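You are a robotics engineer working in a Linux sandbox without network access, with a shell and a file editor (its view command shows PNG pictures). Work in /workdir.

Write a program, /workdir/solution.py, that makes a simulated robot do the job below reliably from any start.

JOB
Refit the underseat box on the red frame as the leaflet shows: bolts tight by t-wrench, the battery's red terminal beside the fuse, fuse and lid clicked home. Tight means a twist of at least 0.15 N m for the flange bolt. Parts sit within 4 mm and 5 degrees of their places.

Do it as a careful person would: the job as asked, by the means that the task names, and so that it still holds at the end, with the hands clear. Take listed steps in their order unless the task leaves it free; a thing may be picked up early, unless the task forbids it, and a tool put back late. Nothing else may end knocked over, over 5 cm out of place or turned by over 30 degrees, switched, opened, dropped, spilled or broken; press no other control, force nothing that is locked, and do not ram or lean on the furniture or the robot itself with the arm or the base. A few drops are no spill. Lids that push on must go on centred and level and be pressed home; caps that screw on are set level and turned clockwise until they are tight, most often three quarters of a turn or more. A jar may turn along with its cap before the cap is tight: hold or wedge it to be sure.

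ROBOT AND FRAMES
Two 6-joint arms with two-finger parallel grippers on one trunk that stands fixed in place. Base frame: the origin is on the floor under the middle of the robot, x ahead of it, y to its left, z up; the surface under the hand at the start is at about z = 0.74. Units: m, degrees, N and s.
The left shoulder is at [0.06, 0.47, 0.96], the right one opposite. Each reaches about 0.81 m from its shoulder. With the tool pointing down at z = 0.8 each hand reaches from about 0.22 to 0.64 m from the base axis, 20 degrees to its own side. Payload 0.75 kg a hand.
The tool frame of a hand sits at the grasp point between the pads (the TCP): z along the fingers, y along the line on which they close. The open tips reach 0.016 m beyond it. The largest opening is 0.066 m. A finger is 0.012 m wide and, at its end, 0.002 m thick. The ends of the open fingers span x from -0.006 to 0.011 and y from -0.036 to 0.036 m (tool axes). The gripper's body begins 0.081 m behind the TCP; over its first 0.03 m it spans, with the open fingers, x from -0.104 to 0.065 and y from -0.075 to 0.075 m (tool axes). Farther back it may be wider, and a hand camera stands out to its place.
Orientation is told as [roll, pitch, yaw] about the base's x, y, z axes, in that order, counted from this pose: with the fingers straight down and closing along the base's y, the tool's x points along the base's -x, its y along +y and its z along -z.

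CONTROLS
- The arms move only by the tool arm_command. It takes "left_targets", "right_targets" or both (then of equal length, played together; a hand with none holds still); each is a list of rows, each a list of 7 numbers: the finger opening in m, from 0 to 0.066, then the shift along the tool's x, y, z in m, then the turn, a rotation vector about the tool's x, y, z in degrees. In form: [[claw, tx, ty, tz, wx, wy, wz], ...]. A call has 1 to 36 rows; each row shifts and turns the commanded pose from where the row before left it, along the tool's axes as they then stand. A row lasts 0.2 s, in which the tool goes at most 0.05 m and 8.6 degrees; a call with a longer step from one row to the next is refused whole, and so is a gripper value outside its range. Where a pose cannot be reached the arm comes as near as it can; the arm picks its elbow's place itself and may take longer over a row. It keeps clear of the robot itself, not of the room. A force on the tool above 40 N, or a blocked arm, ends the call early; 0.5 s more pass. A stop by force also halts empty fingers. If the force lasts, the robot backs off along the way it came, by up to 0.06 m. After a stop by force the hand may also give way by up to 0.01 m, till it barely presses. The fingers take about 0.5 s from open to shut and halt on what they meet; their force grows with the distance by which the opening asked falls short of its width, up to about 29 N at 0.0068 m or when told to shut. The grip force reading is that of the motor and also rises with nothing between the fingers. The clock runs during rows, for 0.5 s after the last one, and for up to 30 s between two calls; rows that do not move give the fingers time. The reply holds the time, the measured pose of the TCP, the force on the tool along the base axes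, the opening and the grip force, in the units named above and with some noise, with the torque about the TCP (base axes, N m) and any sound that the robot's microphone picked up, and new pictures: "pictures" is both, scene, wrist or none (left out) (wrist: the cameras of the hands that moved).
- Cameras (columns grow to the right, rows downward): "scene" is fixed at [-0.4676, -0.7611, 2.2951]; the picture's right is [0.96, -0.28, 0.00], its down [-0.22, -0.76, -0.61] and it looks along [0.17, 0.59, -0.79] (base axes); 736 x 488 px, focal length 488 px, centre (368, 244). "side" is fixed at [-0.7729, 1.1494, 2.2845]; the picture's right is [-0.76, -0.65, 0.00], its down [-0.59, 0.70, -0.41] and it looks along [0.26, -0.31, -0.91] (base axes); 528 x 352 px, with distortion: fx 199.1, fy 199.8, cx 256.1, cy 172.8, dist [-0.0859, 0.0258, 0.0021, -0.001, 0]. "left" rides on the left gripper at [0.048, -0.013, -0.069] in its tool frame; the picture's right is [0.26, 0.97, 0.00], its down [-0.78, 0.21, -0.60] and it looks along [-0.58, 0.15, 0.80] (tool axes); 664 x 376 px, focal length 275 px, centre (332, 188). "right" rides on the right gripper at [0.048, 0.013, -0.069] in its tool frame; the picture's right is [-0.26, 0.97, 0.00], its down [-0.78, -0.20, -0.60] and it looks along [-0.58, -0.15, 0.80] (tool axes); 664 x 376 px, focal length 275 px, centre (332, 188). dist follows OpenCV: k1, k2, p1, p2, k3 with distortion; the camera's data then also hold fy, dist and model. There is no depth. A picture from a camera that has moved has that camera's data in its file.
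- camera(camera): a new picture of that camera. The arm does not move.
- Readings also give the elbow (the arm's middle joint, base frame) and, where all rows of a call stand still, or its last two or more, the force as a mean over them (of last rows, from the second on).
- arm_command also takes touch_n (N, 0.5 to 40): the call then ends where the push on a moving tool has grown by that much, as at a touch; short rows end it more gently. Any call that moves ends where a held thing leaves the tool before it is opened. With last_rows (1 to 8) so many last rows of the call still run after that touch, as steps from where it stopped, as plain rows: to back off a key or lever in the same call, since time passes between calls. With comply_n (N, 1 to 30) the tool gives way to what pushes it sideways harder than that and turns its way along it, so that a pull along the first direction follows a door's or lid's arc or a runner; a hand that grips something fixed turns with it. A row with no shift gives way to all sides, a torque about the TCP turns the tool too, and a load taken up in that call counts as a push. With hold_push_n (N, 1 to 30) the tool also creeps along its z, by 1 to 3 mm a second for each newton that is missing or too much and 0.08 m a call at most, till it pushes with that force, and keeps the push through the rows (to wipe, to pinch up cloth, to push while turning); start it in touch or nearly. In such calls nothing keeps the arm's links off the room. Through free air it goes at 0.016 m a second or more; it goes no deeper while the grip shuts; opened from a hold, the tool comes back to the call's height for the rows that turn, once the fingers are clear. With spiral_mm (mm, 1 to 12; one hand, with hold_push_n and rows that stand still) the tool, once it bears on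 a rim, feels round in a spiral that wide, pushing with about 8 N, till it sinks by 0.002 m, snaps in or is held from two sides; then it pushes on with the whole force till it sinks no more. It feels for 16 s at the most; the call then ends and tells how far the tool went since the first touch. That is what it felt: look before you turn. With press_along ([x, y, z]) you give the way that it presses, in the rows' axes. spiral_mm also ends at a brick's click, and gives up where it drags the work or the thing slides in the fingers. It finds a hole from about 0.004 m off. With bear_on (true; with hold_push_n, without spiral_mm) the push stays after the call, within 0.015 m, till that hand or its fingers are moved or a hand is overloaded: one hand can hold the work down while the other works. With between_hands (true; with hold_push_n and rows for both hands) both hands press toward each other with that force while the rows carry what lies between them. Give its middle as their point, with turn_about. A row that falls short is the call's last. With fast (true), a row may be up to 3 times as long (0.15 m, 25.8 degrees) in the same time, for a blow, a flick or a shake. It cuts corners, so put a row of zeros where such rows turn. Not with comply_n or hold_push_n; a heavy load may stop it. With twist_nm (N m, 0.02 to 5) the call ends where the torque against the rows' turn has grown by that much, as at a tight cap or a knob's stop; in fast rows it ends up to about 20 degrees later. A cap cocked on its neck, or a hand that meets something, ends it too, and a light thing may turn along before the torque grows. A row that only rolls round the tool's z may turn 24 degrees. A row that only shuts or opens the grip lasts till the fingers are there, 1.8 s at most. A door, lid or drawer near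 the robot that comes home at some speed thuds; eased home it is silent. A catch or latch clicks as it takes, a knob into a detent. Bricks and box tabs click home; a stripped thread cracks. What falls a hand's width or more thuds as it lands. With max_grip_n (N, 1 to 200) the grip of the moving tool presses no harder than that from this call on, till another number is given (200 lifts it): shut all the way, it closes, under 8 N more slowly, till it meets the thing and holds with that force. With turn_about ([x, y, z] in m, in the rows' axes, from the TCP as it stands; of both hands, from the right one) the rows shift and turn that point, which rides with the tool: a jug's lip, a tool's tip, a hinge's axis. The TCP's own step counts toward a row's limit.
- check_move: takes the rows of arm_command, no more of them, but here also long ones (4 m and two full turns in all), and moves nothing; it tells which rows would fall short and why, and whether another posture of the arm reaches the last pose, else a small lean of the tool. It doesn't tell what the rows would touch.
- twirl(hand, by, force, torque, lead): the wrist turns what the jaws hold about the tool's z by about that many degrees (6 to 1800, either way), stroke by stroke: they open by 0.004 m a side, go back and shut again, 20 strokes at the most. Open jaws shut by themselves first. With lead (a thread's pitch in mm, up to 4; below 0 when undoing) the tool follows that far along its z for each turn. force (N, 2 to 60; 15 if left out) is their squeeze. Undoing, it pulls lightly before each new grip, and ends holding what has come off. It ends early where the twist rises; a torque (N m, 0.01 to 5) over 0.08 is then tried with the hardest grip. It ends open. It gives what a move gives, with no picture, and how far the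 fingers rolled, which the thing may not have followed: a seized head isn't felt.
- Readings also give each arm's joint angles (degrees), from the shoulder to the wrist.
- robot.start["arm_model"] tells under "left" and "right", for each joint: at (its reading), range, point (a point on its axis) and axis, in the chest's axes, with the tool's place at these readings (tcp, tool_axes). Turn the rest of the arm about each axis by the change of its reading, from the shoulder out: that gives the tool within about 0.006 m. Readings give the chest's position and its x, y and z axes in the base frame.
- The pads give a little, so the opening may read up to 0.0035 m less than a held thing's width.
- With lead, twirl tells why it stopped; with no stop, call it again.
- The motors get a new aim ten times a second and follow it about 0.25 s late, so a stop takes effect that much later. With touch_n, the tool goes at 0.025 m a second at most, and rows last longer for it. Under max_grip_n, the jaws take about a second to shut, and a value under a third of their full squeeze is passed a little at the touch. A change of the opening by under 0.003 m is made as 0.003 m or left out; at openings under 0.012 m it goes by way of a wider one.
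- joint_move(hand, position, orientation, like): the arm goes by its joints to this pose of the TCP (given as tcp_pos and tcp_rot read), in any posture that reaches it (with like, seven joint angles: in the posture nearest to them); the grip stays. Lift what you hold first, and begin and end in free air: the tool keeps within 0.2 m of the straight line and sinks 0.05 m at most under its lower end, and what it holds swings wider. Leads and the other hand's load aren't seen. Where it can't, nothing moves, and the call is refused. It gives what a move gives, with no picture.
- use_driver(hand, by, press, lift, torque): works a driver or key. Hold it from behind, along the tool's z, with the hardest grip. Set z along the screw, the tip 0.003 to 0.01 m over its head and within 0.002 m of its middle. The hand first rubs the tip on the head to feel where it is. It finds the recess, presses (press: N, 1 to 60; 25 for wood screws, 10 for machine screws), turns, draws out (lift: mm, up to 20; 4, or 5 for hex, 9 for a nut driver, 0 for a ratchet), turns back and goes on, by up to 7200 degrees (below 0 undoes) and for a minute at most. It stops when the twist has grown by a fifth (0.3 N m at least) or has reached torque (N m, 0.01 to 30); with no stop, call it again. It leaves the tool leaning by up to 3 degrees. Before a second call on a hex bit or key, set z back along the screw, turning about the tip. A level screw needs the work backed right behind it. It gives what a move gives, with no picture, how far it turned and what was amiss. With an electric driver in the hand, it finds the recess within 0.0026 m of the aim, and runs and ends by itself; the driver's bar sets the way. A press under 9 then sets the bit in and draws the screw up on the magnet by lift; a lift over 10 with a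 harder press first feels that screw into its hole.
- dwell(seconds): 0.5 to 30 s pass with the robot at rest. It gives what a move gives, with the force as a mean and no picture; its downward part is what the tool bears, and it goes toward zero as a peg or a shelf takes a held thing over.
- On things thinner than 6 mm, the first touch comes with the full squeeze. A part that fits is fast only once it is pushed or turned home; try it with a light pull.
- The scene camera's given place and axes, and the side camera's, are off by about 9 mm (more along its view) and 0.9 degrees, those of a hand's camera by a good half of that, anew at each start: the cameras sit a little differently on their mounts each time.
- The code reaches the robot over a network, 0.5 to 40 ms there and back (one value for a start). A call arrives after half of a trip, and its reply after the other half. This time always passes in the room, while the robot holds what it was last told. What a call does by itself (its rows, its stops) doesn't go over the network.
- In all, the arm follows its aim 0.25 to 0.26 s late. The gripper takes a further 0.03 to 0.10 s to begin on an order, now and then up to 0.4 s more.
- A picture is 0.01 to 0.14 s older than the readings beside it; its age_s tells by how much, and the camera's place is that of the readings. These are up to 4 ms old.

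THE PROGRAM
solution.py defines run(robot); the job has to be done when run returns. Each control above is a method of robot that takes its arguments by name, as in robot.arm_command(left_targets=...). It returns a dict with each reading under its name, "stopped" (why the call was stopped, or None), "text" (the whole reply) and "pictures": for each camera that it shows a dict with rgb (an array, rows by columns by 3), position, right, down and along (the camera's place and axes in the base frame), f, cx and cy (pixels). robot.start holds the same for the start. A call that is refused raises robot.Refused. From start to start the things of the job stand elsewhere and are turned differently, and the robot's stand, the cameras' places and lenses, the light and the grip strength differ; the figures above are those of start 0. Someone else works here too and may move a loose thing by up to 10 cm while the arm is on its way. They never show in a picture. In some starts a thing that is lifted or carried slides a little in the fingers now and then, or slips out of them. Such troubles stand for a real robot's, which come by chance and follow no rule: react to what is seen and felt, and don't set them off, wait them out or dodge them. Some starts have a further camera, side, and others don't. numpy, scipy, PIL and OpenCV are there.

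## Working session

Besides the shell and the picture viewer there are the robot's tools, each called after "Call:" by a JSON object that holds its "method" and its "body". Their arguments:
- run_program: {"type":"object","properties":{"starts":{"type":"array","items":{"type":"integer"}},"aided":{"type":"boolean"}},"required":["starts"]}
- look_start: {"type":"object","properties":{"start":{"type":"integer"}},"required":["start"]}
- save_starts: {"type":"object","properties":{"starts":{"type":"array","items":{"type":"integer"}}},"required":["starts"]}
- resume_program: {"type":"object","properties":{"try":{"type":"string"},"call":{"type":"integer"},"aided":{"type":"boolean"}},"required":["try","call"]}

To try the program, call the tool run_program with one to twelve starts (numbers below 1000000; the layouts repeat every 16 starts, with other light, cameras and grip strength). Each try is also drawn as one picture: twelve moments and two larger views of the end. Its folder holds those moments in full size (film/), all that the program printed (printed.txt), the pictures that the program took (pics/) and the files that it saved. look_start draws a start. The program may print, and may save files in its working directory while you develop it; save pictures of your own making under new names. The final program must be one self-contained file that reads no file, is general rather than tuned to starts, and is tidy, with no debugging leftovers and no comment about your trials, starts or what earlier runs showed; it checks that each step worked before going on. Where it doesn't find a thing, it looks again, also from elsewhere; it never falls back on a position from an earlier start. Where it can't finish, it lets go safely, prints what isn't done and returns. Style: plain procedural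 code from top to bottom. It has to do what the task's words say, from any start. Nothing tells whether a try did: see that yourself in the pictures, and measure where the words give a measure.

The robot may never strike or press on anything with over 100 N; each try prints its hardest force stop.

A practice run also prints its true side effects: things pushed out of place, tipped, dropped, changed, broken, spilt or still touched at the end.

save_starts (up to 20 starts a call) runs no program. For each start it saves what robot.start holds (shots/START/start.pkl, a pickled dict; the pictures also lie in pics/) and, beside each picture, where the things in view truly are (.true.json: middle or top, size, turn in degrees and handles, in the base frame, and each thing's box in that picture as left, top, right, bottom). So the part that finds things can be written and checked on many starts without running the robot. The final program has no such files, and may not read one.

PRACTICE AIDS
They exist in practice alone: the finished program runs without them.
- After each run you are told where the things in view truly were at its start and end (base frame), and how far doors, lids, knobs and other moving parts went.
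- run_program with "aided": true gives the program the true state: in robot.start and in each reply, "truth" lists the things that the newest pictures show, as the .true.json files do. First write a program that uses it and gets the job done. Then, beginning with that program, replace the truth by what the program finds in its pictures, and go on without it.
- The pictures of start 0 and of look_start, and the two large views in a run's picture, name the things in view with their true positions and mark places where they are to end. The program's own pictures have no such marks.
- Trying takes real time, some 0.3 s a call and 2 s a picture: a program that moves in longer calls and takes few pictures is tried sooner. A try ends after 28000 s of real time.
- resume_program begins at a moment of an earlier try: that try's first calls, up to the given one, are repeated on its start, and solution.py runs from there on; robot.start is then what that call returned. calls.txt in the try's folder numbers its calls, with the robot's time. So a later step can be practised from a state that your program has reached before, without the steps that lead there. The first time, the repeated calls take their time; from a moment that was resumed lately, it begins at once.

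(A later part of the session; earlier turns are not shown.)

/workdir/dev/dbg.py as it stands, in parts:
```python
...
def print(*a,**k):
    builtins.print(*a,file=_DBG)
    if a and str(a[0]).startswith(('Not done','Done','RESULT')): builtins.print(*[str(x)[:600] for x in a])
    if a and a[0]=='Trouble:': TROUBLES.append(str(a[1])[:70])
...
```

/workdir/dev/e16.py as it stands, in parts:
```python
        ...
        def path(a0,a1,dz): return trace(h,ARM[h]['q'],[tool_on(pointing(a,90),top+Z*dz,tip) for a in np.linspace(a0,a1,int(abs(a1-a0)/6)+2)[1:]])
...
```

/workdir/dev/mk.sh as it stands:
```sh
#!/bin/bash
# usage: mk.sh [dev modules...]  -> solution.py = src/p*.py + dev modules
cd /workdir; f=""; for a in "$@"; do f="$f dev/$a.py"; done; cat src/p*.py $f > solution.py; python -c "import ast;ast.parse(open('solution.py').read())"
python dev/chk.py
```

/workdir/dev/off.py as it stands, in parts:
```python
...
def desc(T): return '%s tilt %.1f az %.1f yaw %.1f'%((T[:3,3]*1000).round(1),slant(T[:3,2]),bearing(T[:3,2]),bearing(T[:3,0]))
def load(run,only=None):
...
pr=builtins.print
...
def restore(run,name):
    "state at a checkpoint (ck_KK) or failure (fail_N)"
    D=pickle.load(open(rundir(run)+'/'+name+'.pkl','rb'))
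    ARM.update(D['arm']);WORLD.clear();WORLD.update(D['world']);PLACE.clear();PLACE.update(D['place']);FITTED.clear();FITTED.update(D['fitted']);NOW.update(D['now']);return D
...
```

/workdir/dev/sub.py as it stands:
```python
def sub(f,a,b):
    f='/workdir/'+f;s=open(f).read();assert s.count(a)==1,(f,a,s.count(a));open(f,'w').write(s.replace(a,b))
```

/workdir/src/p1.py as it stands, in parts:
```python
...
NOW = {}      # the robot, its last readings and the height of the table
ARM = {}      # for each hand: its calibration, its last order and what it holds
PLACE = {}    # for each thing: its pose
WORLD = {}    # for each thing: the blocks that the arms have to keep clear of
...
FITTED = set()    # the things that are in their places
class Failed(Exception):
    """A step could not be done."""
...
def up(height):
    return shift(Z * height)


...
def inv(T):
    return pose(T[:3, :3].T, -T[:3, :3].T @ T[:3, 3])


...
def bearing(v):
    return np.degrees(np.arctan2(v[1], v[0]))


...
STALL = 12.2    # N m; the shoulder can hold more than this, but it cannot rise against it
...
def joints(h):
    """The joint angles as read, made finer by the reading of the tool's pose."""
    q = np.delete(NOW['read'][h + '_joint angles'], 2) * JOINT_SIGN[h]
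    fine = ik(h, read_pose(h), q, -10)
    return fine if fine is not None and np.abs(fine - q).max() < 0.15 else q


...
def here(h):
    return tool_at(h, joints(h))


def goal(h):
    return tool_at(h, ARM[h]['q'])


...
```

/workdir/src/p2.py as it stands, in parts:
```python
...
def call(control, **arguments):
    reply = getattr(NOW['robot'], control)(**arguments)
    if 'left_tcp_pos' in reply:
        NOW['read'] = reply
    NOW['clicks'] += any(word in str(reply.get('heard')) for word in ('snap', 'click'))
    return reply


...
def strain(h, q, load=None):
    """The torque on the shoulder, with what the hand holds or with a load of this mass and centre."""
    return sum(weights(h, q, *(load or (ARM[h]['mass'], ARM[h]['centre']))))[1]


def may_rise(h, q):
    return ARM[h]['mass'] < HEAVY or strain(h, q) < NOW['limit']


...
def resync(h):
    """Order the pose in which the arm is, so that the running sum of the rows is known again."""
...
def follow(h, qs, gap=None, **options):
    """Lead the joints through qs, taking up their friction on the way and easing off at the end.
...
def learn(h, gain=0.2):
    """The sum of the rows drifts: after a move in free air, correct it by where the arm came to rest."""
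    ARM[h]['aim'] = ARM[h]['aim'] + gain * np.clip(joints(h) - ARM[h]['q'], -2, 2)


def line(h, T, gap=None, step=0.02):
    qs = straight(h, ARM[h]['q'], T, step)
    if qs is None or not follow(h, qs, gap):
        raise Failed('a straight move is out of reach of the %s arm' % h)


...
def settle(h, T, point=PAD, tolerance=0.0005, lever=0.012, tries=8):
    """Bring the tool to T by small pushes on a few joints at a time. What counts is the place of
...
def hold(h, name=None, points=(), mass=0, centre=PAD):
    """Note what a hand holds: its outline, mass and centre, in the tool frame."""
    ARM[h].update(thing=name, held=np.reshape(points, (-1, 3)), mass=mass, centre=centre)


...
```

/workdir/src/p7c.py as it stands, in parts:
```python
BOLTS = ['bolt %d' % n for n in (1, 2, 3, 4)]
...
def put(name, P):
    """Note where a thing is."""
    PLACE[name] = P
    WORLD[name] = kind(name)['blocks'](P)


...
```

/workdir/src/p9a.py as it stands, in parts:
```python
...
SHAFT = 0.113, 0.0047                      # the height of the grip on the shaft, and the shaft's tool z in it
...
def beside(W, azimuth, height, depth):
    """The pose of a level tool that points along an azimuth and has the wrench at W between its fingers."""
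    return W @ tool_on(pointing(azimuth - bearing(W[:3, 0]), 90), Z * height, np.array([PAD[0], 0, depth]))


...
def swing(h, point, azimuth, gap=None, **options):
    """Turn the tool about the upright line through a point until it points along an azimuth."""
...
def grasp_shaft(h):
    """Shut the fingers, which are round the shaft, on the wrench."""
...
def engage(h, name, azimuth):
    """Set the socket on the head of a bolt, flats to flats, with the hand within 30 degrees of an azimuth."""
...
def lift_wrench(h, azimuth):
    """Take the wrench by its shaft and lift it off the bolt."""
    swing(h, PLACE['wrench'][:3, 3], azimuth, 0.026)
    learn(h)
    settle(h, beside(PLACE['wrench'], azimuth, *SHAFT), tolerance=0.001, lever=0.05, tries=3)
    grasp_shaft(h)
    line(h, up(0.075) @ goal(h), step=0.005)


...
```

View /workdir/runs/067_start37/film.png

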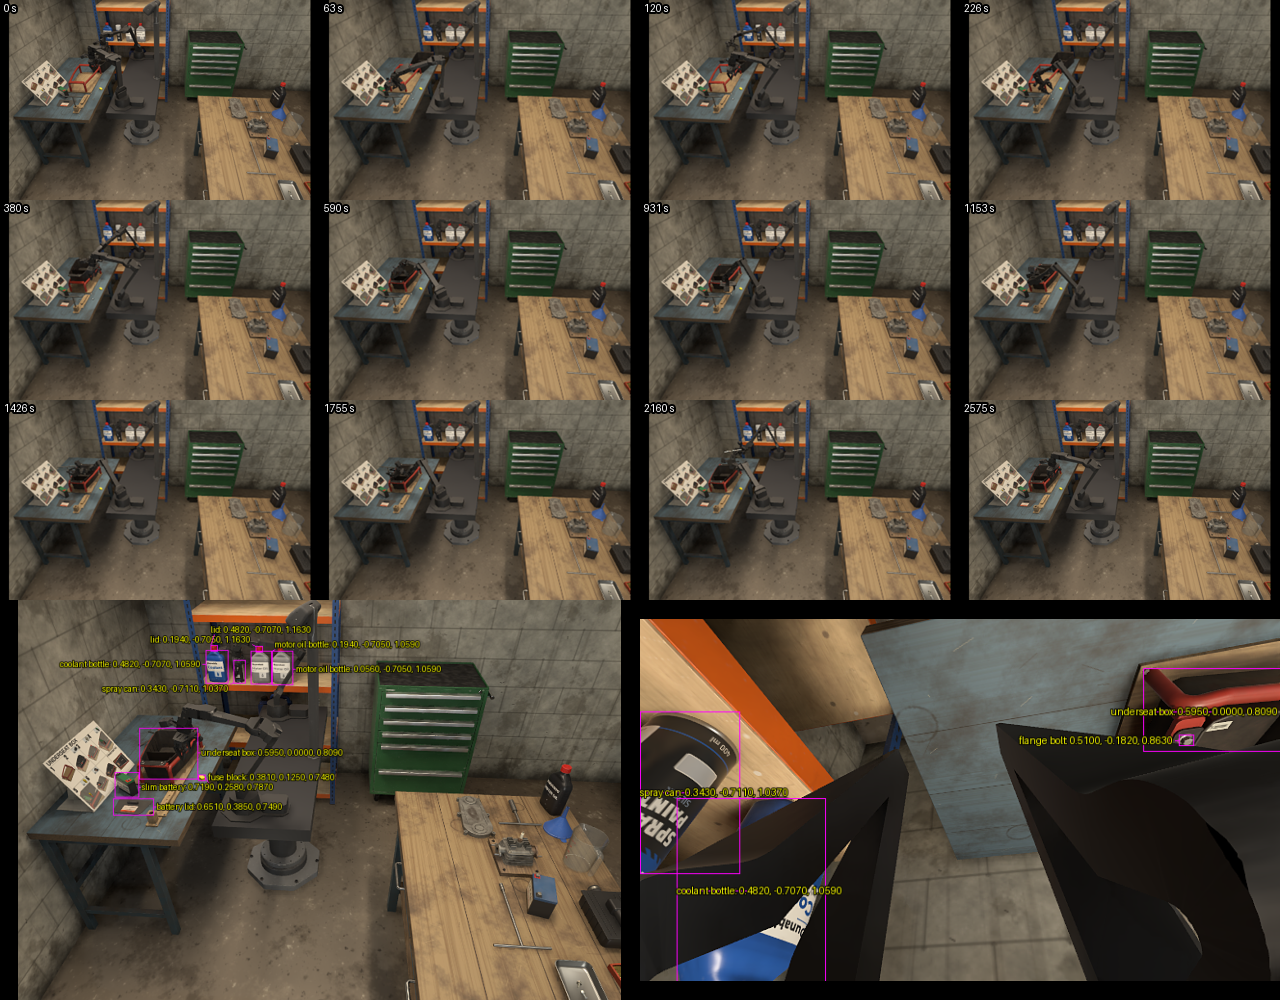

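```bash
cd /workdir; export OMP_NUM_THREADS=1; grep -A1 "force on the tool passed\|held thing left" runs/06[1-7]_*/debug.txt | grep -v "Trouble\|^--" | cut -c1-190 | grep -v 067_start37 | head -50; sed -n '1,60p' src/p2.py; cat > tmp/n7.py <<'E'
import sys;sys.path.insert(0,'/workdir/dev')
from off import *
V,L=load('067_start37',lambda v:False)
restore('067_start37','fail_1158');h='right'
NOW['read']=L[1155][2];q=joints(h);pr(q,strain(h,q),may_rise(h,q),NOW['limit'],STALL)
pr(np.round(np.array(L[1156][1]['right_targets'])*[1000,1000,1000,1000,1,1,1],2))
E
python tmp/n7.py
```

```text
runs/061_start8/debug.txt:   [427 arm_command] stopped in row 5 (left hand): the force on the tool passed its limit at 44 N (the readings are from after the stop); the commanded pose is now 
runs/061_start8/debug.txt- ['traced', 'start_bolt', 'fetch', 'take', 'pinch', 'line', 'follow', 'send']
runs/061_start8/debug.txt-   ring [ 1.1  0.2 -0.2] 0.5
runs/061_start8/debug.txt:   [454 arm_command] stopped in row 5 (left hand): the force on the tool passed its limit at 47 N (the readings are from after the stop); the commanded pose is now 
runs/061_start8/debug.txt- ['traced', 'start_bolt', 'fetch', 'take', 'pinch', 'line', 'follow', 'send']
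runs/061_start8/debug.txt-   ring [ 1.3  0.2 -0.6] 0.5
runs/061_start8/debug.txt:   [482 arm_command] stopped in row 5 (left hand): the force on the tool passed its limit at 40 N (the readings are from after the stop); the commanded pose is now 
runs/061_start8/debug.txt- ['traced', 'start_bolt', 'fetch', 'take', 'pinch', 'line', 'follow', 'send']
runs/061_start8/debug.txt-== step -1 end call 486 t 1028.5 cpu 168 pics 169 10:19:43
runs/061_start9/debug.txt:   [333 arm_command] stopped in row 21 (left hand): the held thing left the tool; the commanded pose is now the measured one
runs/061_start9/debug.txt- ['traced', 'start_bolt', 'fetch', 'go_above', 'travel', 'follow', 'send']
runs/061_start9/debug.txt-   ring [-0.6  0.8  0.8] 0.49
runs/061_start9/debug.txt:   [399 arm_command] stopped in row 6 (left hand): the held thing left the tool; the commanded pose is now the measured one
runs/061_start9/debug.txt- ['traced', 'start_bolt', 'fetch', 'go_above', 'travel', 'follow', 'send']
runs/061_start9/debug.txt-   ring [-0.4  0.8  0.3] 0.49
runs/061_start9/debug.txt:RESULT t 1161.3 cpu 209 calls 560 pics 197 troubles ['the left arm was stopped in row 21 (left hand): the held thing left th', 'the left arm was stopped in row 6 (l
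runs/062_start5/debug.txt:   [174 arm_command] stopped in row 5 (right hand): the force on the tool passed its limit at 48 N (the readings are from after the stop); the commanded pose is now
runs/062_start5/debug.txt- ['traced', 'fit_box', 'line', 'follow', 'send']
runs/062_start5/debug.txt-   put down box [ 405.4 -329.8  740. ] tilt 0.0 az 0.0 yaw 0.0
runs/062_start6/debug.txt:   [532 arm_command] stopped in row 5 (right hand): the force on the tool passed its limit at 40 N (the readings are from after the stop); the commanded pose is now
runs/062_start6/debug.txt- ['traced', 'start_bolt', 'enter', 'line', 'follow', 'send']
runs/062_start6/debug.txt-   put down bolt 4 [332.6  -4.7 747.8] tilt 106.0 az -100.0 yaw 80.0
runs/063_start24/debug.txt:   [1465 arm_command] stopped in row 2 (left hand): the force on the tool passed its limit at 40 N (the readings are from after the stop); the commanded pose is no
runs/063_start24/debug.txt- ['traced', 'fit_lid', 'let_go', 'follow', 'send']
runs/063_start24/debug.txt-== step -1 end call 1469 t 3151.3 cpu 341 pics 394 12:30:49
runs/063_start9/debug.txt:   [167 arm_command] stopped in row 6 (right hand): the force on the tool passed its limit at 40 N (the readings are from after the stop); the commanded pose is now
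runs/063_start9/debug.txt- ['traced', 'fit_box', 'lower_box', 'line', 'follow', 'send']
runs/063_start9/debug.txt-   put down box [ 473.2 -412.9  740. ] tilt 0.0 az 0.0 yaw 0.0
runs/067_start26/debug.txt:   [1483 arm_command] stopped in row 5 (left hand): the held thing left the tool; the commanded pose is now the measured one
runs/067_start26/debug.txt- ['traced', 'fit_battery', 'fetch', 'take', 'line', 'follow', 'send']
runs/067_start26/debug.txt-   box [ 446.8 -100.9  754.6] tilt 0.2 az 38.0 yaw -90.2 0.48 | TRUE off [ 1.  -0.8  2.8] yaw -90 tilt 0
runs/067_start26/debug.txt:RESULT t 3394.2 cpu 353 calls 1654 pics 453 troubles ['the wrench is not seen', 'the left arm was stopped in row 5 (left hand): the held thing left the']


# ------------------------------------------------- driving the soft joints

def call(control, **arguments):
    reply = getattr(NOW['robot'], control)(**arguments)
    if 'left_tcp_pos' in reply:
        NOW['read'] = reply
    NOW['clicks'] += any(word in str(reply.get('heard')) for word in ('snap', 'click'))
    return reply


def torques(h, q, force, point):
    """The joint torques from a force on a point that is given in the tool frame."""
    axes, points, T = chain(h, q)
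    return np.cross(axes, at(T, point) - points) @ force


def weights(h, q, mass, centre):
    """The joint torques from the arm's own weight, and those from a load with its centre in the tool frame."""
    axes, points, T = chain(h, q)
    shoulder, elbow, wrist = points[1:4]
    links = ((0.8, 0.3 * shoulder + 0.7 * elbow, 2), (0.35, 0.65 * elbow + 0.35 * wrist, 3),
             (0.45, 0.15 * elbow + 0.85 * wrist, 4), (0.85, wrist + 0.07 * T[:3, 2], 6))
    own = np.zeros(6)
    for kg, point, n in links:
        own[:n] -= 9.81 * kg * np.cross(axes[:n], point - points[:n])[:, 2]
    return own, torques(h, q, -9.81 * mass * Z, centre)


def strain(h, q, load=None):
    """The torque on the shoulder, with what the hand holds or with a load of this mass and centre."""
    return sum(weights(h, q, *(load or (ARM[h]['mass'], ARM[h]['centre']))))[1]


def may_rise(h, q):
    return ARM[h]['mass'] < HEAVY or strain(h, q) < NOW['limit']


def tipped(h, T, degrees):
    """The tool's pose T with the wrist tipped toward the shoulder about the foot of what the hand holds."""
    outward = unit((at(T, -HAND * Z) - SHOULDER[h]) * [1, 1, 0])
    return about(at(T, ARM[h]['inside'][:3, 3]), rot(np.cross(outward, Z), degrees)) @ T


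def spared(h, q0, q1):
    """The joints q1, with the load tipped a little if the shoulder would have to rise from q0 but cannot."""
    if q1[1] > q0[1] - 0.1 or may_rise(h, q0):
        return q1
    for degrees in np.arange(0, 6, 0.1):
        q = solve(h, tipped(h, tool_at(h, q1), -degrees), q1, 0.5)
        if q is not None and q[1] >= q0[1]:
            return q
    raise Failed('the %s shoulder cannot lift its load' % h)


def aim(h, q, way=0):
    """The aim that holds the joints at q against gravity, and against friction on their way."""
    own, load = weights(h, q, ARM[h]['mass'], ARM[h]['centre'])
    sag = own * [0, 0.125, 0.15, 0.5, 0.3, 0] + np.degrees(load / STIFFNESS)
[ 35.366   44.727   75.2978  63.7142 -50.3288 -50.154 ] 10.60082603250893 True 11.649999999999999 12.2
[[  0.   -23.99   2.48  -1.05  -0.13  -1.32   1.37]
 [  0.    -4.67   0.16  -0.07  -0.03   0.01   0.01]
 [  0.    -4.67   0.16  -0.07  -0.03   0.01   0.01]
 [  0.    -4.67   0.16  -0.07  -0.03   0.01   0.01]
 [  0.    -4.67   0.17  -0.08  -0.03   0.01   0.01]
 [  0.    -4.67   0.17  -0.08  -0.03   0.01   0.01]
 [  0.    -4.67   0.17  -0.08  -0.03   0.01   0.01]
 [  0.    -4.67   0.17  -0.08  -0.03   0.01   0.01]
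 [  0.    -4.67   0.17  -0.09  -0.03   0.01   0.01]
 [  0.    -4.67   0.18  -0.09  -0.03   0.01   0.01]
 [  0.    -4.67   0.18  -0.09  -0.03   0.01   0.01]
 [  0.    -4.77  -2.03   1.25   0.19   0.     0.01]
 [  0.    -4.67   0.18  -0.09  -0.03   0.02   0.01]
 [  0.    -4.67   0.18  -0.1   -0.03   0.02   0.01]
 [  0.    -4.67   0.19  -0.1   -0.03   0.02   0.01]
 [  0.    -4.67   0.19  -0.1   -0.04   0.02   0.01]
 [  0.     0.     0.     0.     0.     0.     0.  ]
 [  0.    12.56   0.74  -0.07   0.03   0.71  -0.98]]
```

```bash
cd /workdir; cat > tmp/ed.py <<'E'
exec(open('/workdir/dev/sub.py').read())
f='src/p9a.py'
sub(f,'''    """Take the wrench by its shaft and lift it off the bolt."""
    swing(h, PLACE['wrench'][:3, 3], azimuth, 0.026)
    learn(h)
    settle(h, beside(PLACE['wrench'], azimuth, *SHAFT), tolerance=0.001, lever=0.05, tries=3)
    grasp_shaft(h)
    line(h, up(0.075) @ goal(h), step=0.005)
''','''    """Take the wrench by its shaft and lift it off the bolt. Where the socket binds, take it anew."""
    W = PLACE['wrench']
    for aside in (0, 5, -5, 10, -10):
        swing(h, W[:3, 3], azimuth + aside, 0.026)
        learn(h)
        settle(h, beside(W, azimuth + aside, *SHAFT), tolerance=0.001, lever=0.05, tries=3)
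        grasp_shaft(h)
        T = goal(h)
        line(h, up(0.025) @ T, step=0.004)
        print('   lifted', desc(inv(T) @ here(h)))  # DBG
        if here(h)[2, 3] > T[2, 3] + 0.012:
            return line(h, up(0.075) @ T, step=0.005)
        line(h, T, step=0.005)
        put('wrench', W)
        hold(h)
        follow(h, [joints(h)], 0.026)
    raise Failed('the wrench binds on the bolt')
''')
E
python tmp/ed.py; cat > dev/jam.py <<'E'
def run(robot):
    D=pickle.load(open('/workdir/runs/067_start37/fail_1158.pkl','rb'));L=pickle.load(open('/workdir/runs/067_start37/log.pkl','rb'))['log']
    ARM.update(D['arm']);WORLD.update(D['world']);PLACE.update(D['place']);FITTED.update(D['fitted']);NOW.update(D['now']);NOW.update(robot=robot,read=robot.start);h='right'
    P=lambda *a:builtins.print(*a)
    T=here(h);P(desc(T))
    rows=L[1156][1]['right_targets']
    for part in (rows[:2],rows[2:4],rows[4:6]):
        call('arm_command',right_targets=part);P(desc(inv(T)@here(h)),NOW['read']['right_wrist_force'],NOW['read']['right_ft_torque'])
    if here(h)[2,3]>T[2,3]+0.012: return
    resync(h);line(h,T,step=0.005);P('back',desc(inv(T)@here(h)))
    W=PLACE['wrench'];put('wrench',W);hold(h);follow(h,[joints(h)],0.026)
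    az=bearing(T[:3,2])
    for k in range(6):
        lift_wrench(h,az);P('lifted',desc(inv(T)@here(h)))
        name=BOLTS[3];engage(h,name,az);P('engaged')
E
dev/mk.sh dbg jam
```

```text
(no output)
```

Call:
{"method": "resume_program", "body": {"try": "067_start37", "call": 1156, "aided": true}}

```text
start 37: the program ran to its end; ended at 3110 s after 404 calls; force stops 0; side effects: none; picture: runs/068_start37/film.png
truly, at the start (base frame, m): underseat box middle [0.513, -0.381, 0.795], turned -94.0 degrees; slim battery middle [0.719, 0.258, 0.787], turned -123.0 degrees; flange bolt middle [0.482, 0.405, 0.755], turned 114.0 degrees; flange bolt middle [0.531, 0.333, 0.747], turned -146.0 degrees; flange bolt middle [0.401, 0.306, 0.747], turned 124.0 degrees; flange bolt middle [0.452, 0.215, 0.747], turned -144.0 degrees; fuse block middle [0.381, 0.125, 0.748], turned 139.0 degrees; battery lid middle [0.651, 0.385, 0.749], turned -93.0 degrees; short t-wrench middle [0.495, 0.49, 0.83], turned 0.0 degrees
truly, at the end (base frame, m): underseat box middle [0.595, 0.0, 0.809], turned -90.0 degrees; slim battery middle [0.719, 0.258, 0.787], turned -123.0 degrees; flange bolt middle [0.68, -0.182, 0.863], turned 28.0 degrees; fuse block middle [0.381, 0.125, 0.748], turned 139.0 degrees; battery lid middle [0.651, 0.385, 0.749], turned -93.0 degrees; short t-wrench middle [0.68, -0.182, 0.948], turned -28.0 degrees
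[ 676.  -182.6  980. ] tilt 89.9 az -5.3 yaw -60.0
[-0.3  0.   0.6] tilt 0.7 az 12.3 yaw -0.2 [8.3, 5.7, -13.7] [-0.16, -0.22, -0.05]
[-0.5 -0.1  0.5] tilt 1.5 az 8.0 yaw -0.5 [9.1, 5.7, -16.6] [-0.13, -0.24, -0.12]
[-1.1  0.3  0.8] tilt 2.0 az 1.9 yaw -1.1 [12.1, 7.8, -20.0] [-0.13, -0.21, -0.07]
back [-1.5 -0.4  0.3] tilt 0.1 az 8.6 yaw -0.1
lifted [-73.3   1.1   0.4] tilt 4.9 az 87.1 yaw 0.2
engaged
lifted [-69.9   1.4   0.6] tilt 0.1 az 19.6 yaw 0.1
engaged
lifted [-71.6   0.3   1.7] tilt 0.1 az 23.5 yaw -0.0
engaged
lifted [-72.8  -0.4   0.4] tilt 0.2 az -52.5 yaw 0.0
engaged
lifted [-72.9   1.3   1.4] tilt 0.1 az -160.1 yaw -0.0
engaged
lifted [-74.1  -1.   -0.3] tilt 0.5 az -74.1 yaw -0.1
engaged
```

```bash
cd /workdir; grep -v "^   wrench\|settle" runs/068_start37/debug.txt | cut -c1-150 | head -60; for s in 26 33 34 36 30; do echo "=== $s"; grep -n -B9 -A2 "^Trouble" runs/067_start$s/debug.txt | grep -v settle | cut -c1-190; done
```

```text
   lifted [-1.3  0.7  1.2] tilt 1.9 az 1.1 yaw -1.1
   lifted [-24.2   0.4  -0.1] tilt 0.3 az 102.5 yaw 0.3
   feel 1 [-1.  -1.7  9.2] tilt 1.1 az 50.8 yaw 0.2 | TRUE off [ 1.4 -1.3  0.3] yaw -62 tilt 1
   watch [-0.  -0.1 -0.3] 0.14 [np.float64(0.26)]
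   enter 0 0 0 [-0.7  0.3 -0.5] tilt 0.2 az 38.3 yaw 0.0 | TRUE off [ 1.  -1.2 -2.5] yaw -31 tilt 0
   lifted [-21.1   0.8   0.6] tilt 0.2 az 51.0 yaw 0.0
   feel 1 [-0.9 -1.6  7.1] tilt 1.2 az 38.5 yaw 0.2 | TRUE off [ 1.1 -0.9 -1.9] yaw -57 tilt 2
   watch [-1.8  0.7 -2.4] 0.08 [np.float64(0.256)]
   enter 0 0 0 [-2.3 -1.7  7.7] tilt 1.1 az 21.7 yaw -0.3 | TRUE off [ 0.2 -0.9 -1.3] yaw -27 tilt 1
   enter -0.6 0 0 [-0.2 -0.8  7.8] tilt 1.1 az 1.1 yaw 0.2 | TRUE off [ 2.  -0.3 -1.1] yaw -26 tilt 1
   enter -0.6 -1.0 0 [-0.5  1.9  1. ] tilt 0.1 az 89.3 yaw -0.2 | TRUE off [ 1.5 -1.6 -1. ] yaw -27 tilt 1
   lifted [-20.9  -0.7   0.3] tilt 0.3 az -14.7 yaw -0.2
   feel 1 [-1.1 -1.2  8.2] tilt 0.7 az 61.2 yaw -0.1 | TRUE off [ 0.5 -0.8 -0.8] yaw -52 tilt 2
   watch [0.7 0.7 0.6] 0.14 [np.float64(0.252)]
   enter 0 0 0 [-1.6 -1.1  5.8] tilt 0.8 az 12.7 yaw 0.0 | TRUE off [ 5.6 -1.9 -1.2] yaw -22 tilt 3
   enter -0.6 0 0 [ 0.1 -1.2  6.9] tilt 0.8 az 65.3 yaw -0.1 | TRUE off [ 6.4 -2.1 -2.1] yaw -23 tilt 2
   enter -0.6 -1.0 0 [-0.7  0.5  5.7] tilt 0.8 az 24.3 yaw 0.2 | TRUE off [ 7.2 -3.3 -1.2] yaw -22 tilt 5
   enter -0.6 1.0 0 [-0.3 -1.   6.9] tilt 0.9 az -0.4 yaw 0.1 | TRUE off [ 7.4 -3.2 -1.1] yaw -23 tilt 4
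   enter -0.3 0 8 [-0.2 -0.1  6.8] tilt 0.8 az 15.6 yaw 8.3 | TRUE off [ 7.9 -1.4 -1.2] yaw -15 tilt 3
   enter -0.3 0 -8 [-1.1  1.1  0.6] tilt 0.4 az -5.7 yaw -8.3 | TRUE off [ 5.  -2.7 -1.4] yaw -32 tilt 3
   lifted [-24.1   0.7  -0.7] tilt 0.2 az 68.6 yaw 0.0
   feel 1 [ 0.9 -0.6  6.6] tilt 0.5 az 68.8 yaw -0.1 | TRUE off [ 1.2 -0.7 -1.3] yaw -51 tilt 1
   watch [1.2 0.4 0.6] 0.15 [np.float64(0.239)]
   enter 0 0 0 [-1.9 -2.   7.6] tilt 1.3 az 17.9 yaw 0.2 | TRUE off [ 1.6 -1.3 -1.4] yaw -21 tilt 0
   enter -0.6 0 0 [ 0.2 -2.3  8. ] tilt 1.1 az 55.2 yaw 0.2 | TRUE off [ 1.2 -1.2 -1. ] yaw -21 tilt 1
   enter -0.6 -1.0 0 [-1.1  0.3  6. ] tilt 0.9 az 26.0 yaw -0.1 | TRUE off [ 0.6 -0.3 -1. ] yaw -22 tilt 0
   enter -0.6 1.0 0 [-1.6 -0.4  6.1] tilt 0.8 az 27.7 yaw -0.0 | TRUE off [ 0.3 -0.8 -0.9] yaw -22 tilt 0
   enter -0.3 0 8 [-0.9 -0.4  6.4] tilt 0.8 az 26.3 yaw 8.2 | TRUE off [-0.2 -0.6 -1.6] yaw -14 tilt 0
   enter -0.3 0 -8 [-0.4  1.1 -0.1] tilt 0.4 az -66.6 yaw -8.1 | TRUE off [-0.1 -1.  -1.1] yaw -30 tilt 0
   lifted [-21.1  -0.8   1.6] tilt 0.6 az -48.4 yaw -0.2
   feel 1 [-2.1 -1.7  7.6] tilt 1.3 az 31.1 yaw 0.1 | TRUE off [ 1.7 -1.5 -0.4] yaw -55 tilt 1
   watch [0.5 0.4 0.5] 0.14 [np.float64(0.266)]
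   enter 0 0 0 [-1.6  0.   8.8] tilt 1.3 az 4.9 yaw 0.1 | TRUE off [ 2.6 -1.5 -0.2] yaw -24 tilt 0
   enter -0.6 0 0 [-1.2 -0.1  6.9] tilt 1.1 az 1.1 yaw 0.1 | TRUE off [ 1.6 -1.3 -0. ] yaw -25 tilt 1
   enter -0.6 -1.0 0 [-1.4  0.2  7.1] tilt 1.1 az 17.0 yaw 0.2 | TRUE off [ 1.5 -1.   0.1] yaw -24 tilt 1
   enter -0.6 1.0 0 [-0.2 -2.4  8.5] tilt 1.1 az 18.6 yaw 0.3 | TRUE off [ 1.5 -1.2 -0.4] yaw -25 tilt 1
   enter -0.3 0 8 [-1.9 -1.9  8.7] tilt 1.2 az 41.9 yaw 8.0 | TRUE off [ 0.7 -1.1 -0.3] yaw -17 tilt 1
   enter -0.3 0 -8 [-0.3  0.7  1.6] tilt 0.3 az 42.5 yaw -8.1 | TRUE off [ 1.6 -1.4  0.6] yaw -32 tilt 1
   lifted [-25.1  -0.5  -0.5] tilt 0.1 az 7.9 yaw -0.1
   feel 1 [ 0.3 -0.1  6.5] tilt 0.8 az 39.9 yaw 0.0 | TRUE off [ 1.7 -0.9 -1.5] yaw -57 tilt 1
   watch [ 0.5  0.5 -0. ] 0.18 [np.float64(0.299)]
   enter 0 0 0 [-0.3  0.6  0.9] tilt 0.4 az -16.6 yaw -0.2 | TRUE off [ 0.5 -0.7 -0. ] yaw -28 tilt 0
=== 26
390-== step 10 tightening bolt 4 call 1252 t 2550.5 cpu 282 pics 346 14:13:52
391-   sweep -53.30770337309943 96.69229662690057
392-   wrench [ 531.8 -280.7  945.6] tilt 1.4 az -141.0 yaw 56.4 0.53 | TRUE off [ 2.3 -1.  -1.4] yaw -123 tilt 2
394-   feel 1 [ 2.1 -0.9  6.2] tilt 0.8 az 166.7 yaw 0.0 | TRUE off [ 2.3 -0.2 -1.3] yaw -110 tilt 1
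395-   watch [ 0.2 -0.1  0.2] 0.01 [np.float64(0.27)]
396-   wrench [ 534.1 -282.8  894.7] tilt 2.4 az 176.2 yaw 38.6 0.2 | TRUE off [ 1.7 -0.6 -7.4] yaw -141 tilt 0
397-   wrench [ 537.4 -282.9  895.2] tilt 5.0 az 176.6 yaw 38.8 0.22 | TRUE off [ 1.2 -0.5 -7.1] yaw -141 tilt 0
398- ['traced', 'tighten', 'engage', 'watch_socket', 'check_socket', 'check_wrench', 'see_wrench']
399:Trouble: the wrench is not seen
400-   sweep -53.30770337309943 96.69229662690057
401-   wrench [ 528.7 -283.8  947.2] tilt 0.3 az 67.5 yaw 56.1 0.28 | TRUE off [-0.1 -0.4  2.2] yaw -123 tilt 0
--
466-   box [ 446.6 -100.5  754.5] tilt 0.2 az 34.6 yaw -90.2 0.46 | TRUE off [ 0.8 -0.3  2.7] yaw -90 tilt 0
467-   see battery [516.6 164.1 739.8] tilt 0.3 az 135.9 yaw -18.2 0.51 | TRUE off [ 2.4 -0.7 -3.8] yaw -18 tilt 0
468-   see lid [563.1 339.3 739.3] tilt 0.4 az 169.9 yaw 71.5 0.39 | TRUE off [ 3.  -0.8 -0.7] yaw 72 tilt 0
469-   pre battery left [517.8 169.4 821. ] tilt 167.8 az -106.7 yaw -108.2 [-0.3 -0.1 -0.2] 0.51 | TRUE off [ 2.  -0.8 -4. ] yaw -18 tilt 0
472-   slid [-0.02  0.02  0.  ] [ 1.8  0.2 -0.2] tilt 0.1 az -23.5 yaw 0.1 11.267968760767342
473-   [1483 arm_command] stopped in row 5 (left hand): the held thing left the tool; the commanded pose is now the measured one
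474- ['traced', 'fit_battery', 'fetch', 'take', 'line', 'follow', 'send']
475:Trouble: the left arm was stopped in row 5 (left hand): the held thing left the tool; the commanded pose is now the measured one
476-   box [ 446.8 -100.9  754.6] tilt 0.2 az 38.0 yaw -90.2 0.48 | TRUE off [ 1.  -0.8  2.8] yaw -90 tilt 0
477-   found battery [493.9 185.6 739.8] tilt 0.1 az 98.9 yaw -18.8 0.43
=== 33
418-   hold fuse [ 2.3 -1.3 -0.1] tilt 4.2 az 146.4 yaw 1.1 0.41 0.0209 tilt 3 | TRUE off [-0.7  1.8 -0.6] yaw 79 tilt 1
419-   hold fuse [-0.1  0.1  0.2] tilt 2.1 az -24.6 yaw -0.9 0.42 0.0209 tilt 2 | TRUE off [ 0.8  1.3 -2.2] yaw 89 tilt 2
421-   enter 0 0 0 [ 1.3 -0.1  3.7] tilt 0.4 az 111.6 yaw 0.4 | TRUE off [-0.3  1.5 -1.5] yaw 90 tilt 1
422-   press 4 [492.8 -26.2 815.3] tilt 0.5 az -58.9 yaw 90.4 [5.8, 3.7, 18.2] [-0.53, -0.15, 0.02]
423-   press 8 [492.9 -26.1 815.2] tilt 0.5 az -83.4 yaw 90.5 [7.8, 7.2, 25.1] [-0.47, -0.05, 0.06]
424-   press 12 [493.3 -26.1 815.2] tilt 0.7 az -105.0 yaw 90.7 [-7.9, -5.7, 28.6] [-0.33, -0.68, -0.13]
425-   press 16 [492.9 -26.  815.2] tilt 0.6 az -101.9 yaw 90.7 [-8.7, -7.6, 32.7] [-0.44, -0.31, 0.06]
426- ['traced', 'fit_fuse', 'press_home']
427:Trouble: the fuse does not click home
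428-   put down fuse [325.8   1.7 740. ] tilt 0.0 az 0.0 yaw 0.0
429-   box [543.6 -98.4 750.7] tilt 0.7 az -29.6 yaw -90.0 0.51 | TRUE off [-0.8  1.2 -1.1] yaw -90 tilt 0
=== 34
460-   enter -0.6 -1.0 0 [ 0.1  1.2 12.3] tilt 0.6 az -29.4 yaw -0.3 | TRUE off [-1.3  4.8 -2.4] yaw 90 tilt 4
461-   hold fuse [ 3.6  0.5 -0.4] tilt 6.6 az -175.0 yaw 0.8 0.21 0.0209 tilt 6 | TRUE off [-1.   2.7 -2.4] yaw 90 tilt 4
463-   enter -0.6 1.0 0 [-1.9 -0.5  5.3] tilt 0.4 az -13.6 yaw 0.2 | TRUE off [-1.   2.7 -2.5] yaw 90 tilt 4
464-   press 4 [492.3 -27.  817.5] tilt 0.5 az -17.9 yaw -90.3 [-2.7, -1.9, 13.5] [-0.14, 0.21, 0.01]
465-   press 8 [492.5 -26.9 817.4] tilt 0.5 az -38.6 yaw -90.4 [7.8, 4.6, 22.7] [-0.62, 1.03, 0.3]
466-   press 12 [492.4 -27.1 816.9] tilt 0.7 az -18.8 yaw -90.7 [-10.8, -8.3, 23.7] [-0.06, 0.27, -0.07]
467-   press 16 [492.7 -26.9 816.7] tilt 0.8 az -26.0 yaw -90.8 [8.1, 5.2, 36.3] [-0.96, 0.85, 0.24]
468- ['traced', 'fit_fuse', 'press_home']
469:Trouble: the fuse does not click home
470-   put down fuse [327.4  -7.2 740. ] tilt 0.0 az 0.0 yaw 120.0
471-   box [544.1 -99.6 753.5] tilt 0.3 az -16.3 yaw -89.8 0.51 | TRUE off [-0.6  0.3  1.7] yaw -90 tilt 0
--
477-   hold fuse [1.1 0.1 0.2] tilt 4.1 az 176.0 yaw -1.0 0.41 0.0209 tilt 3 | TRUE off [ 0.   2.7 -1.8] yaw 91 tilt 3
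479-   enter 0 0 0 [-1.9  0.2  6.8] tilt 0.5 az -24.8 yaw -0.1 | TRUE off [-0.4  2.6 -1.7] yaw 92 tilt 1
480-   hold fuse [-9.4  0.6  1.2] tilt 14.5 az -2.4 yaw -0.6 0.21 0.0209 tilt 15 | TRUE off [-0.1  7.7 -1. ] yaw 92 tilt 1
481-   press 4 [493.7 -17.7 816.6] tilt 14.8 az -91.7 yaw -91.0 [-1.9, -1.5, 11.9] [0.0, -0.25, -0.11]
482-   press 8 [493.8 -17.6 816.6] tilt 15.0 az -91.6 yaw -91.3 [-7.2, -6.0, 17.6] [0.11, -0.05, -0.12]
483-   press 12 [493.8 -17.6 816.4] tilt 14.9 az -91.1 yaw -91.2 [-11.5, -8.3, 22.5] [0.15, 0.02, -0.14]
484-   press 16 [493.8 -17.5 816.2] tilt 14.9 az -90.8 yaw -91.1 [-0.4, -1.5, 30.6] [-0.57, 0.53, 0.14]
485- ['traced', 'fit_fuse', 'press_home']
486:Trouble: the fuse does not click home
487-   put down fuse [327.4  -7.2 740. ] tilt 0.0 az 0.0 yaw 0.0
488-   box [543.3 -99.8 753.1] tilt 0.3 az -23.9 yaw -90.0 0.53 | TRUE off [-1.5  0.1  1.3] yaw -90 tilt 0
=== 36
15-   ring [ 0.7  0.3 -0.1] 0.38
16-   ring [-0.1  0.3 -0. ] 0.3
17-   see box [ 699.2 -452.2  739.2] tilt 0.2 az -88.5 yaw -177.6 0.5 | TRUE off [ 0.3 -0.4  1.4] yaw -178 tilt 0
18-   pre box right [ 672.7 -353.   834.1] tilt 149.7 az -10.6 yaw -0.7 [ 0.3 -1.8 -0. ] 0.67 | TRUE off [ 0.6 -2.4  1.4] yaw -178 tilt 0
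21-   slid [-0.04 -0.04  0.  ] [-0.1 -7.4 -0.6] tilt 0.7 az -65.4 yaw -0.7 11.401081763455236
22-   hold box [ -2.8 -10.4 -10.5] tilt 6.1 az 99.2 yaw 2.6 0.64 0.0039 tilt 7 | TRUE off [0.2 0.3 1.2] yaw -175 tilt 6
23- ['traced', 'fit_box', 'lower_box', 'fetch', 'go_above', 'travel']
24:Trouble: there is no free way for the right arm
25-   put down box [ 404.9 -373.2  740. ] tilt 0.0 az 0.0 yaw 0.0
26-   see box [ 406.9 -376.5  739.1] tilt 0.2 az -118.4 yaw -0.4 0.54 | TRUE off [-0.2 -0.7  1.3] yaw 0 tilt 0
--
104-   put down bolt 3 [329.6 175.1 747.8] tilt 106.0 az -80.0 yaw 100.0
105-   see bolt 3 [330.2 175.8 747.1] tilt 103.9 az -78.1 yaw 35.6 0.51 | TRUE off [-0.9  0.2  0.2] yaw -144 tilt 106
106-   pre bolt 3 left [331.9 167.6 757.5] tilt 169.1 az 101.9 yaw 101.9 [ 0.3 -0.4 -0. ] 0.23 | TRUE off [-0.6 -0.2  0.2] yaw -144 tilt 106
109-   put down bolt 3 [329.6 175.1 747.8] tilt 106.0 az -80.0 yaw 100.0
110- ['traced', 'start_bolt', 'fetch']
111:Trouble: the bolt 3 could not be brought into a good grip
112-   ring [-0.6 -2.1 -0.6] 0.5
113-   see bolt 3 [329.3 175.1 746.8] tilt 103.1 az -81.7 yaw 27.9 0.55 | TRUE off [-0.8 -0.4 -0.1] yaw -145 tilt 106
--
380-   wrench [ 625.6 -242.   934. ] tilt 2.3 az 74.1 yaw 14.9 0.41 | TRUE off [-0.5  0.2 -0.1] yaw 14 tilt 2
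382-   feel 1 [ 1.4 -0.1  5.6] tilt 0.5 az -150.4 yaw -0.1 | TRUE off [ 0.3 -0.4 -0.9] yaw -10 tilt 0
383-   watch [ 0.5  0.4 -0.2] 0.14 [np.float64(0.234)]
384-   wrench [ 628.6 -231.5  891.6] tilt 0.9 az -36.7 yaw 20.4 0.5 | TRUE off [0.6 0.7 0.6] yaw 20 tilt 0
386-   enter 0 0 0 [2.3 1.5 9.6] tilt 1.4 az -129.9 yaw -0.0 | TRUE off [0.5 0.6 9.1] yaw 20 tilt 0
387-   wrench [ 630.  -231.3  867.5] tilt 0.5 az 85.8 yaw 20.5 0.49 | TRUE off [0.1 0.5 0.5] yaw 21 tilt 1
388- ['traced', 'tighten', 'engage', 'enter', 'check_socket']
389:Trouble: the wrench seems to have slid in the fingers
390-   sweep -49.309375268631214 94.69062473136879
391-   wrench [ 635.7 -231.4  936.5] tilt 2.9 az -170.9 yaw -16.6 0.44 | TRUE off [-1.4 -0.  -0.6] yaw -17 tilt 3
=== 30
290-   pulled False 25 55 0.0089 [-0.13, 0.08, -0.1]
291-   wrench [ 409.8 -332.6  865.8] tilt 0.2 az 96.1 yaw -115.3 0.5 | TRUE off [-0.2 -0.3 -0.2] yaw 65 tilt 0
292-   tight? 1 22
294-== step 10 tightening bolt 4 call 939 t 2076.0 cpu 207 pics 261 14:09:26
295-   sweep -60.11682612573488 89.88317387426511
296-   wrench [ 538.8 -339.2  919.5] tilt 15.1 az 9.4 yaw -95.8 0.41 | TRUE off [-1.1  0.3 -1.4] yaw 84 tilt 15
297-   wrench [ 538.8 -339.2  919.5] tilt 15.1 az 9.4 yaw -95.8 0.41 | TRUE off [-1.1  0.3 -1.4] yaw 84 tilt 15
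298- ['traced', 'tighten', 'engage', 'hover']
299:Trouble: the wrench has swung in the fingers
300-   wrench [359.5   0.8 936.9] tilt 0.2 az -162.6 yaw -48.8 0.41 | TRUE off [ 0.2  0.7 -0.1] yaw 131 tilt 1
301-   wrench [359.8  -0.7 938.5] tilt 0.8 az -60.8 yaw -48.9 0.35 | TRUE off [ 1.4 -1.7  0.5] yaw 131 tilt 1
```

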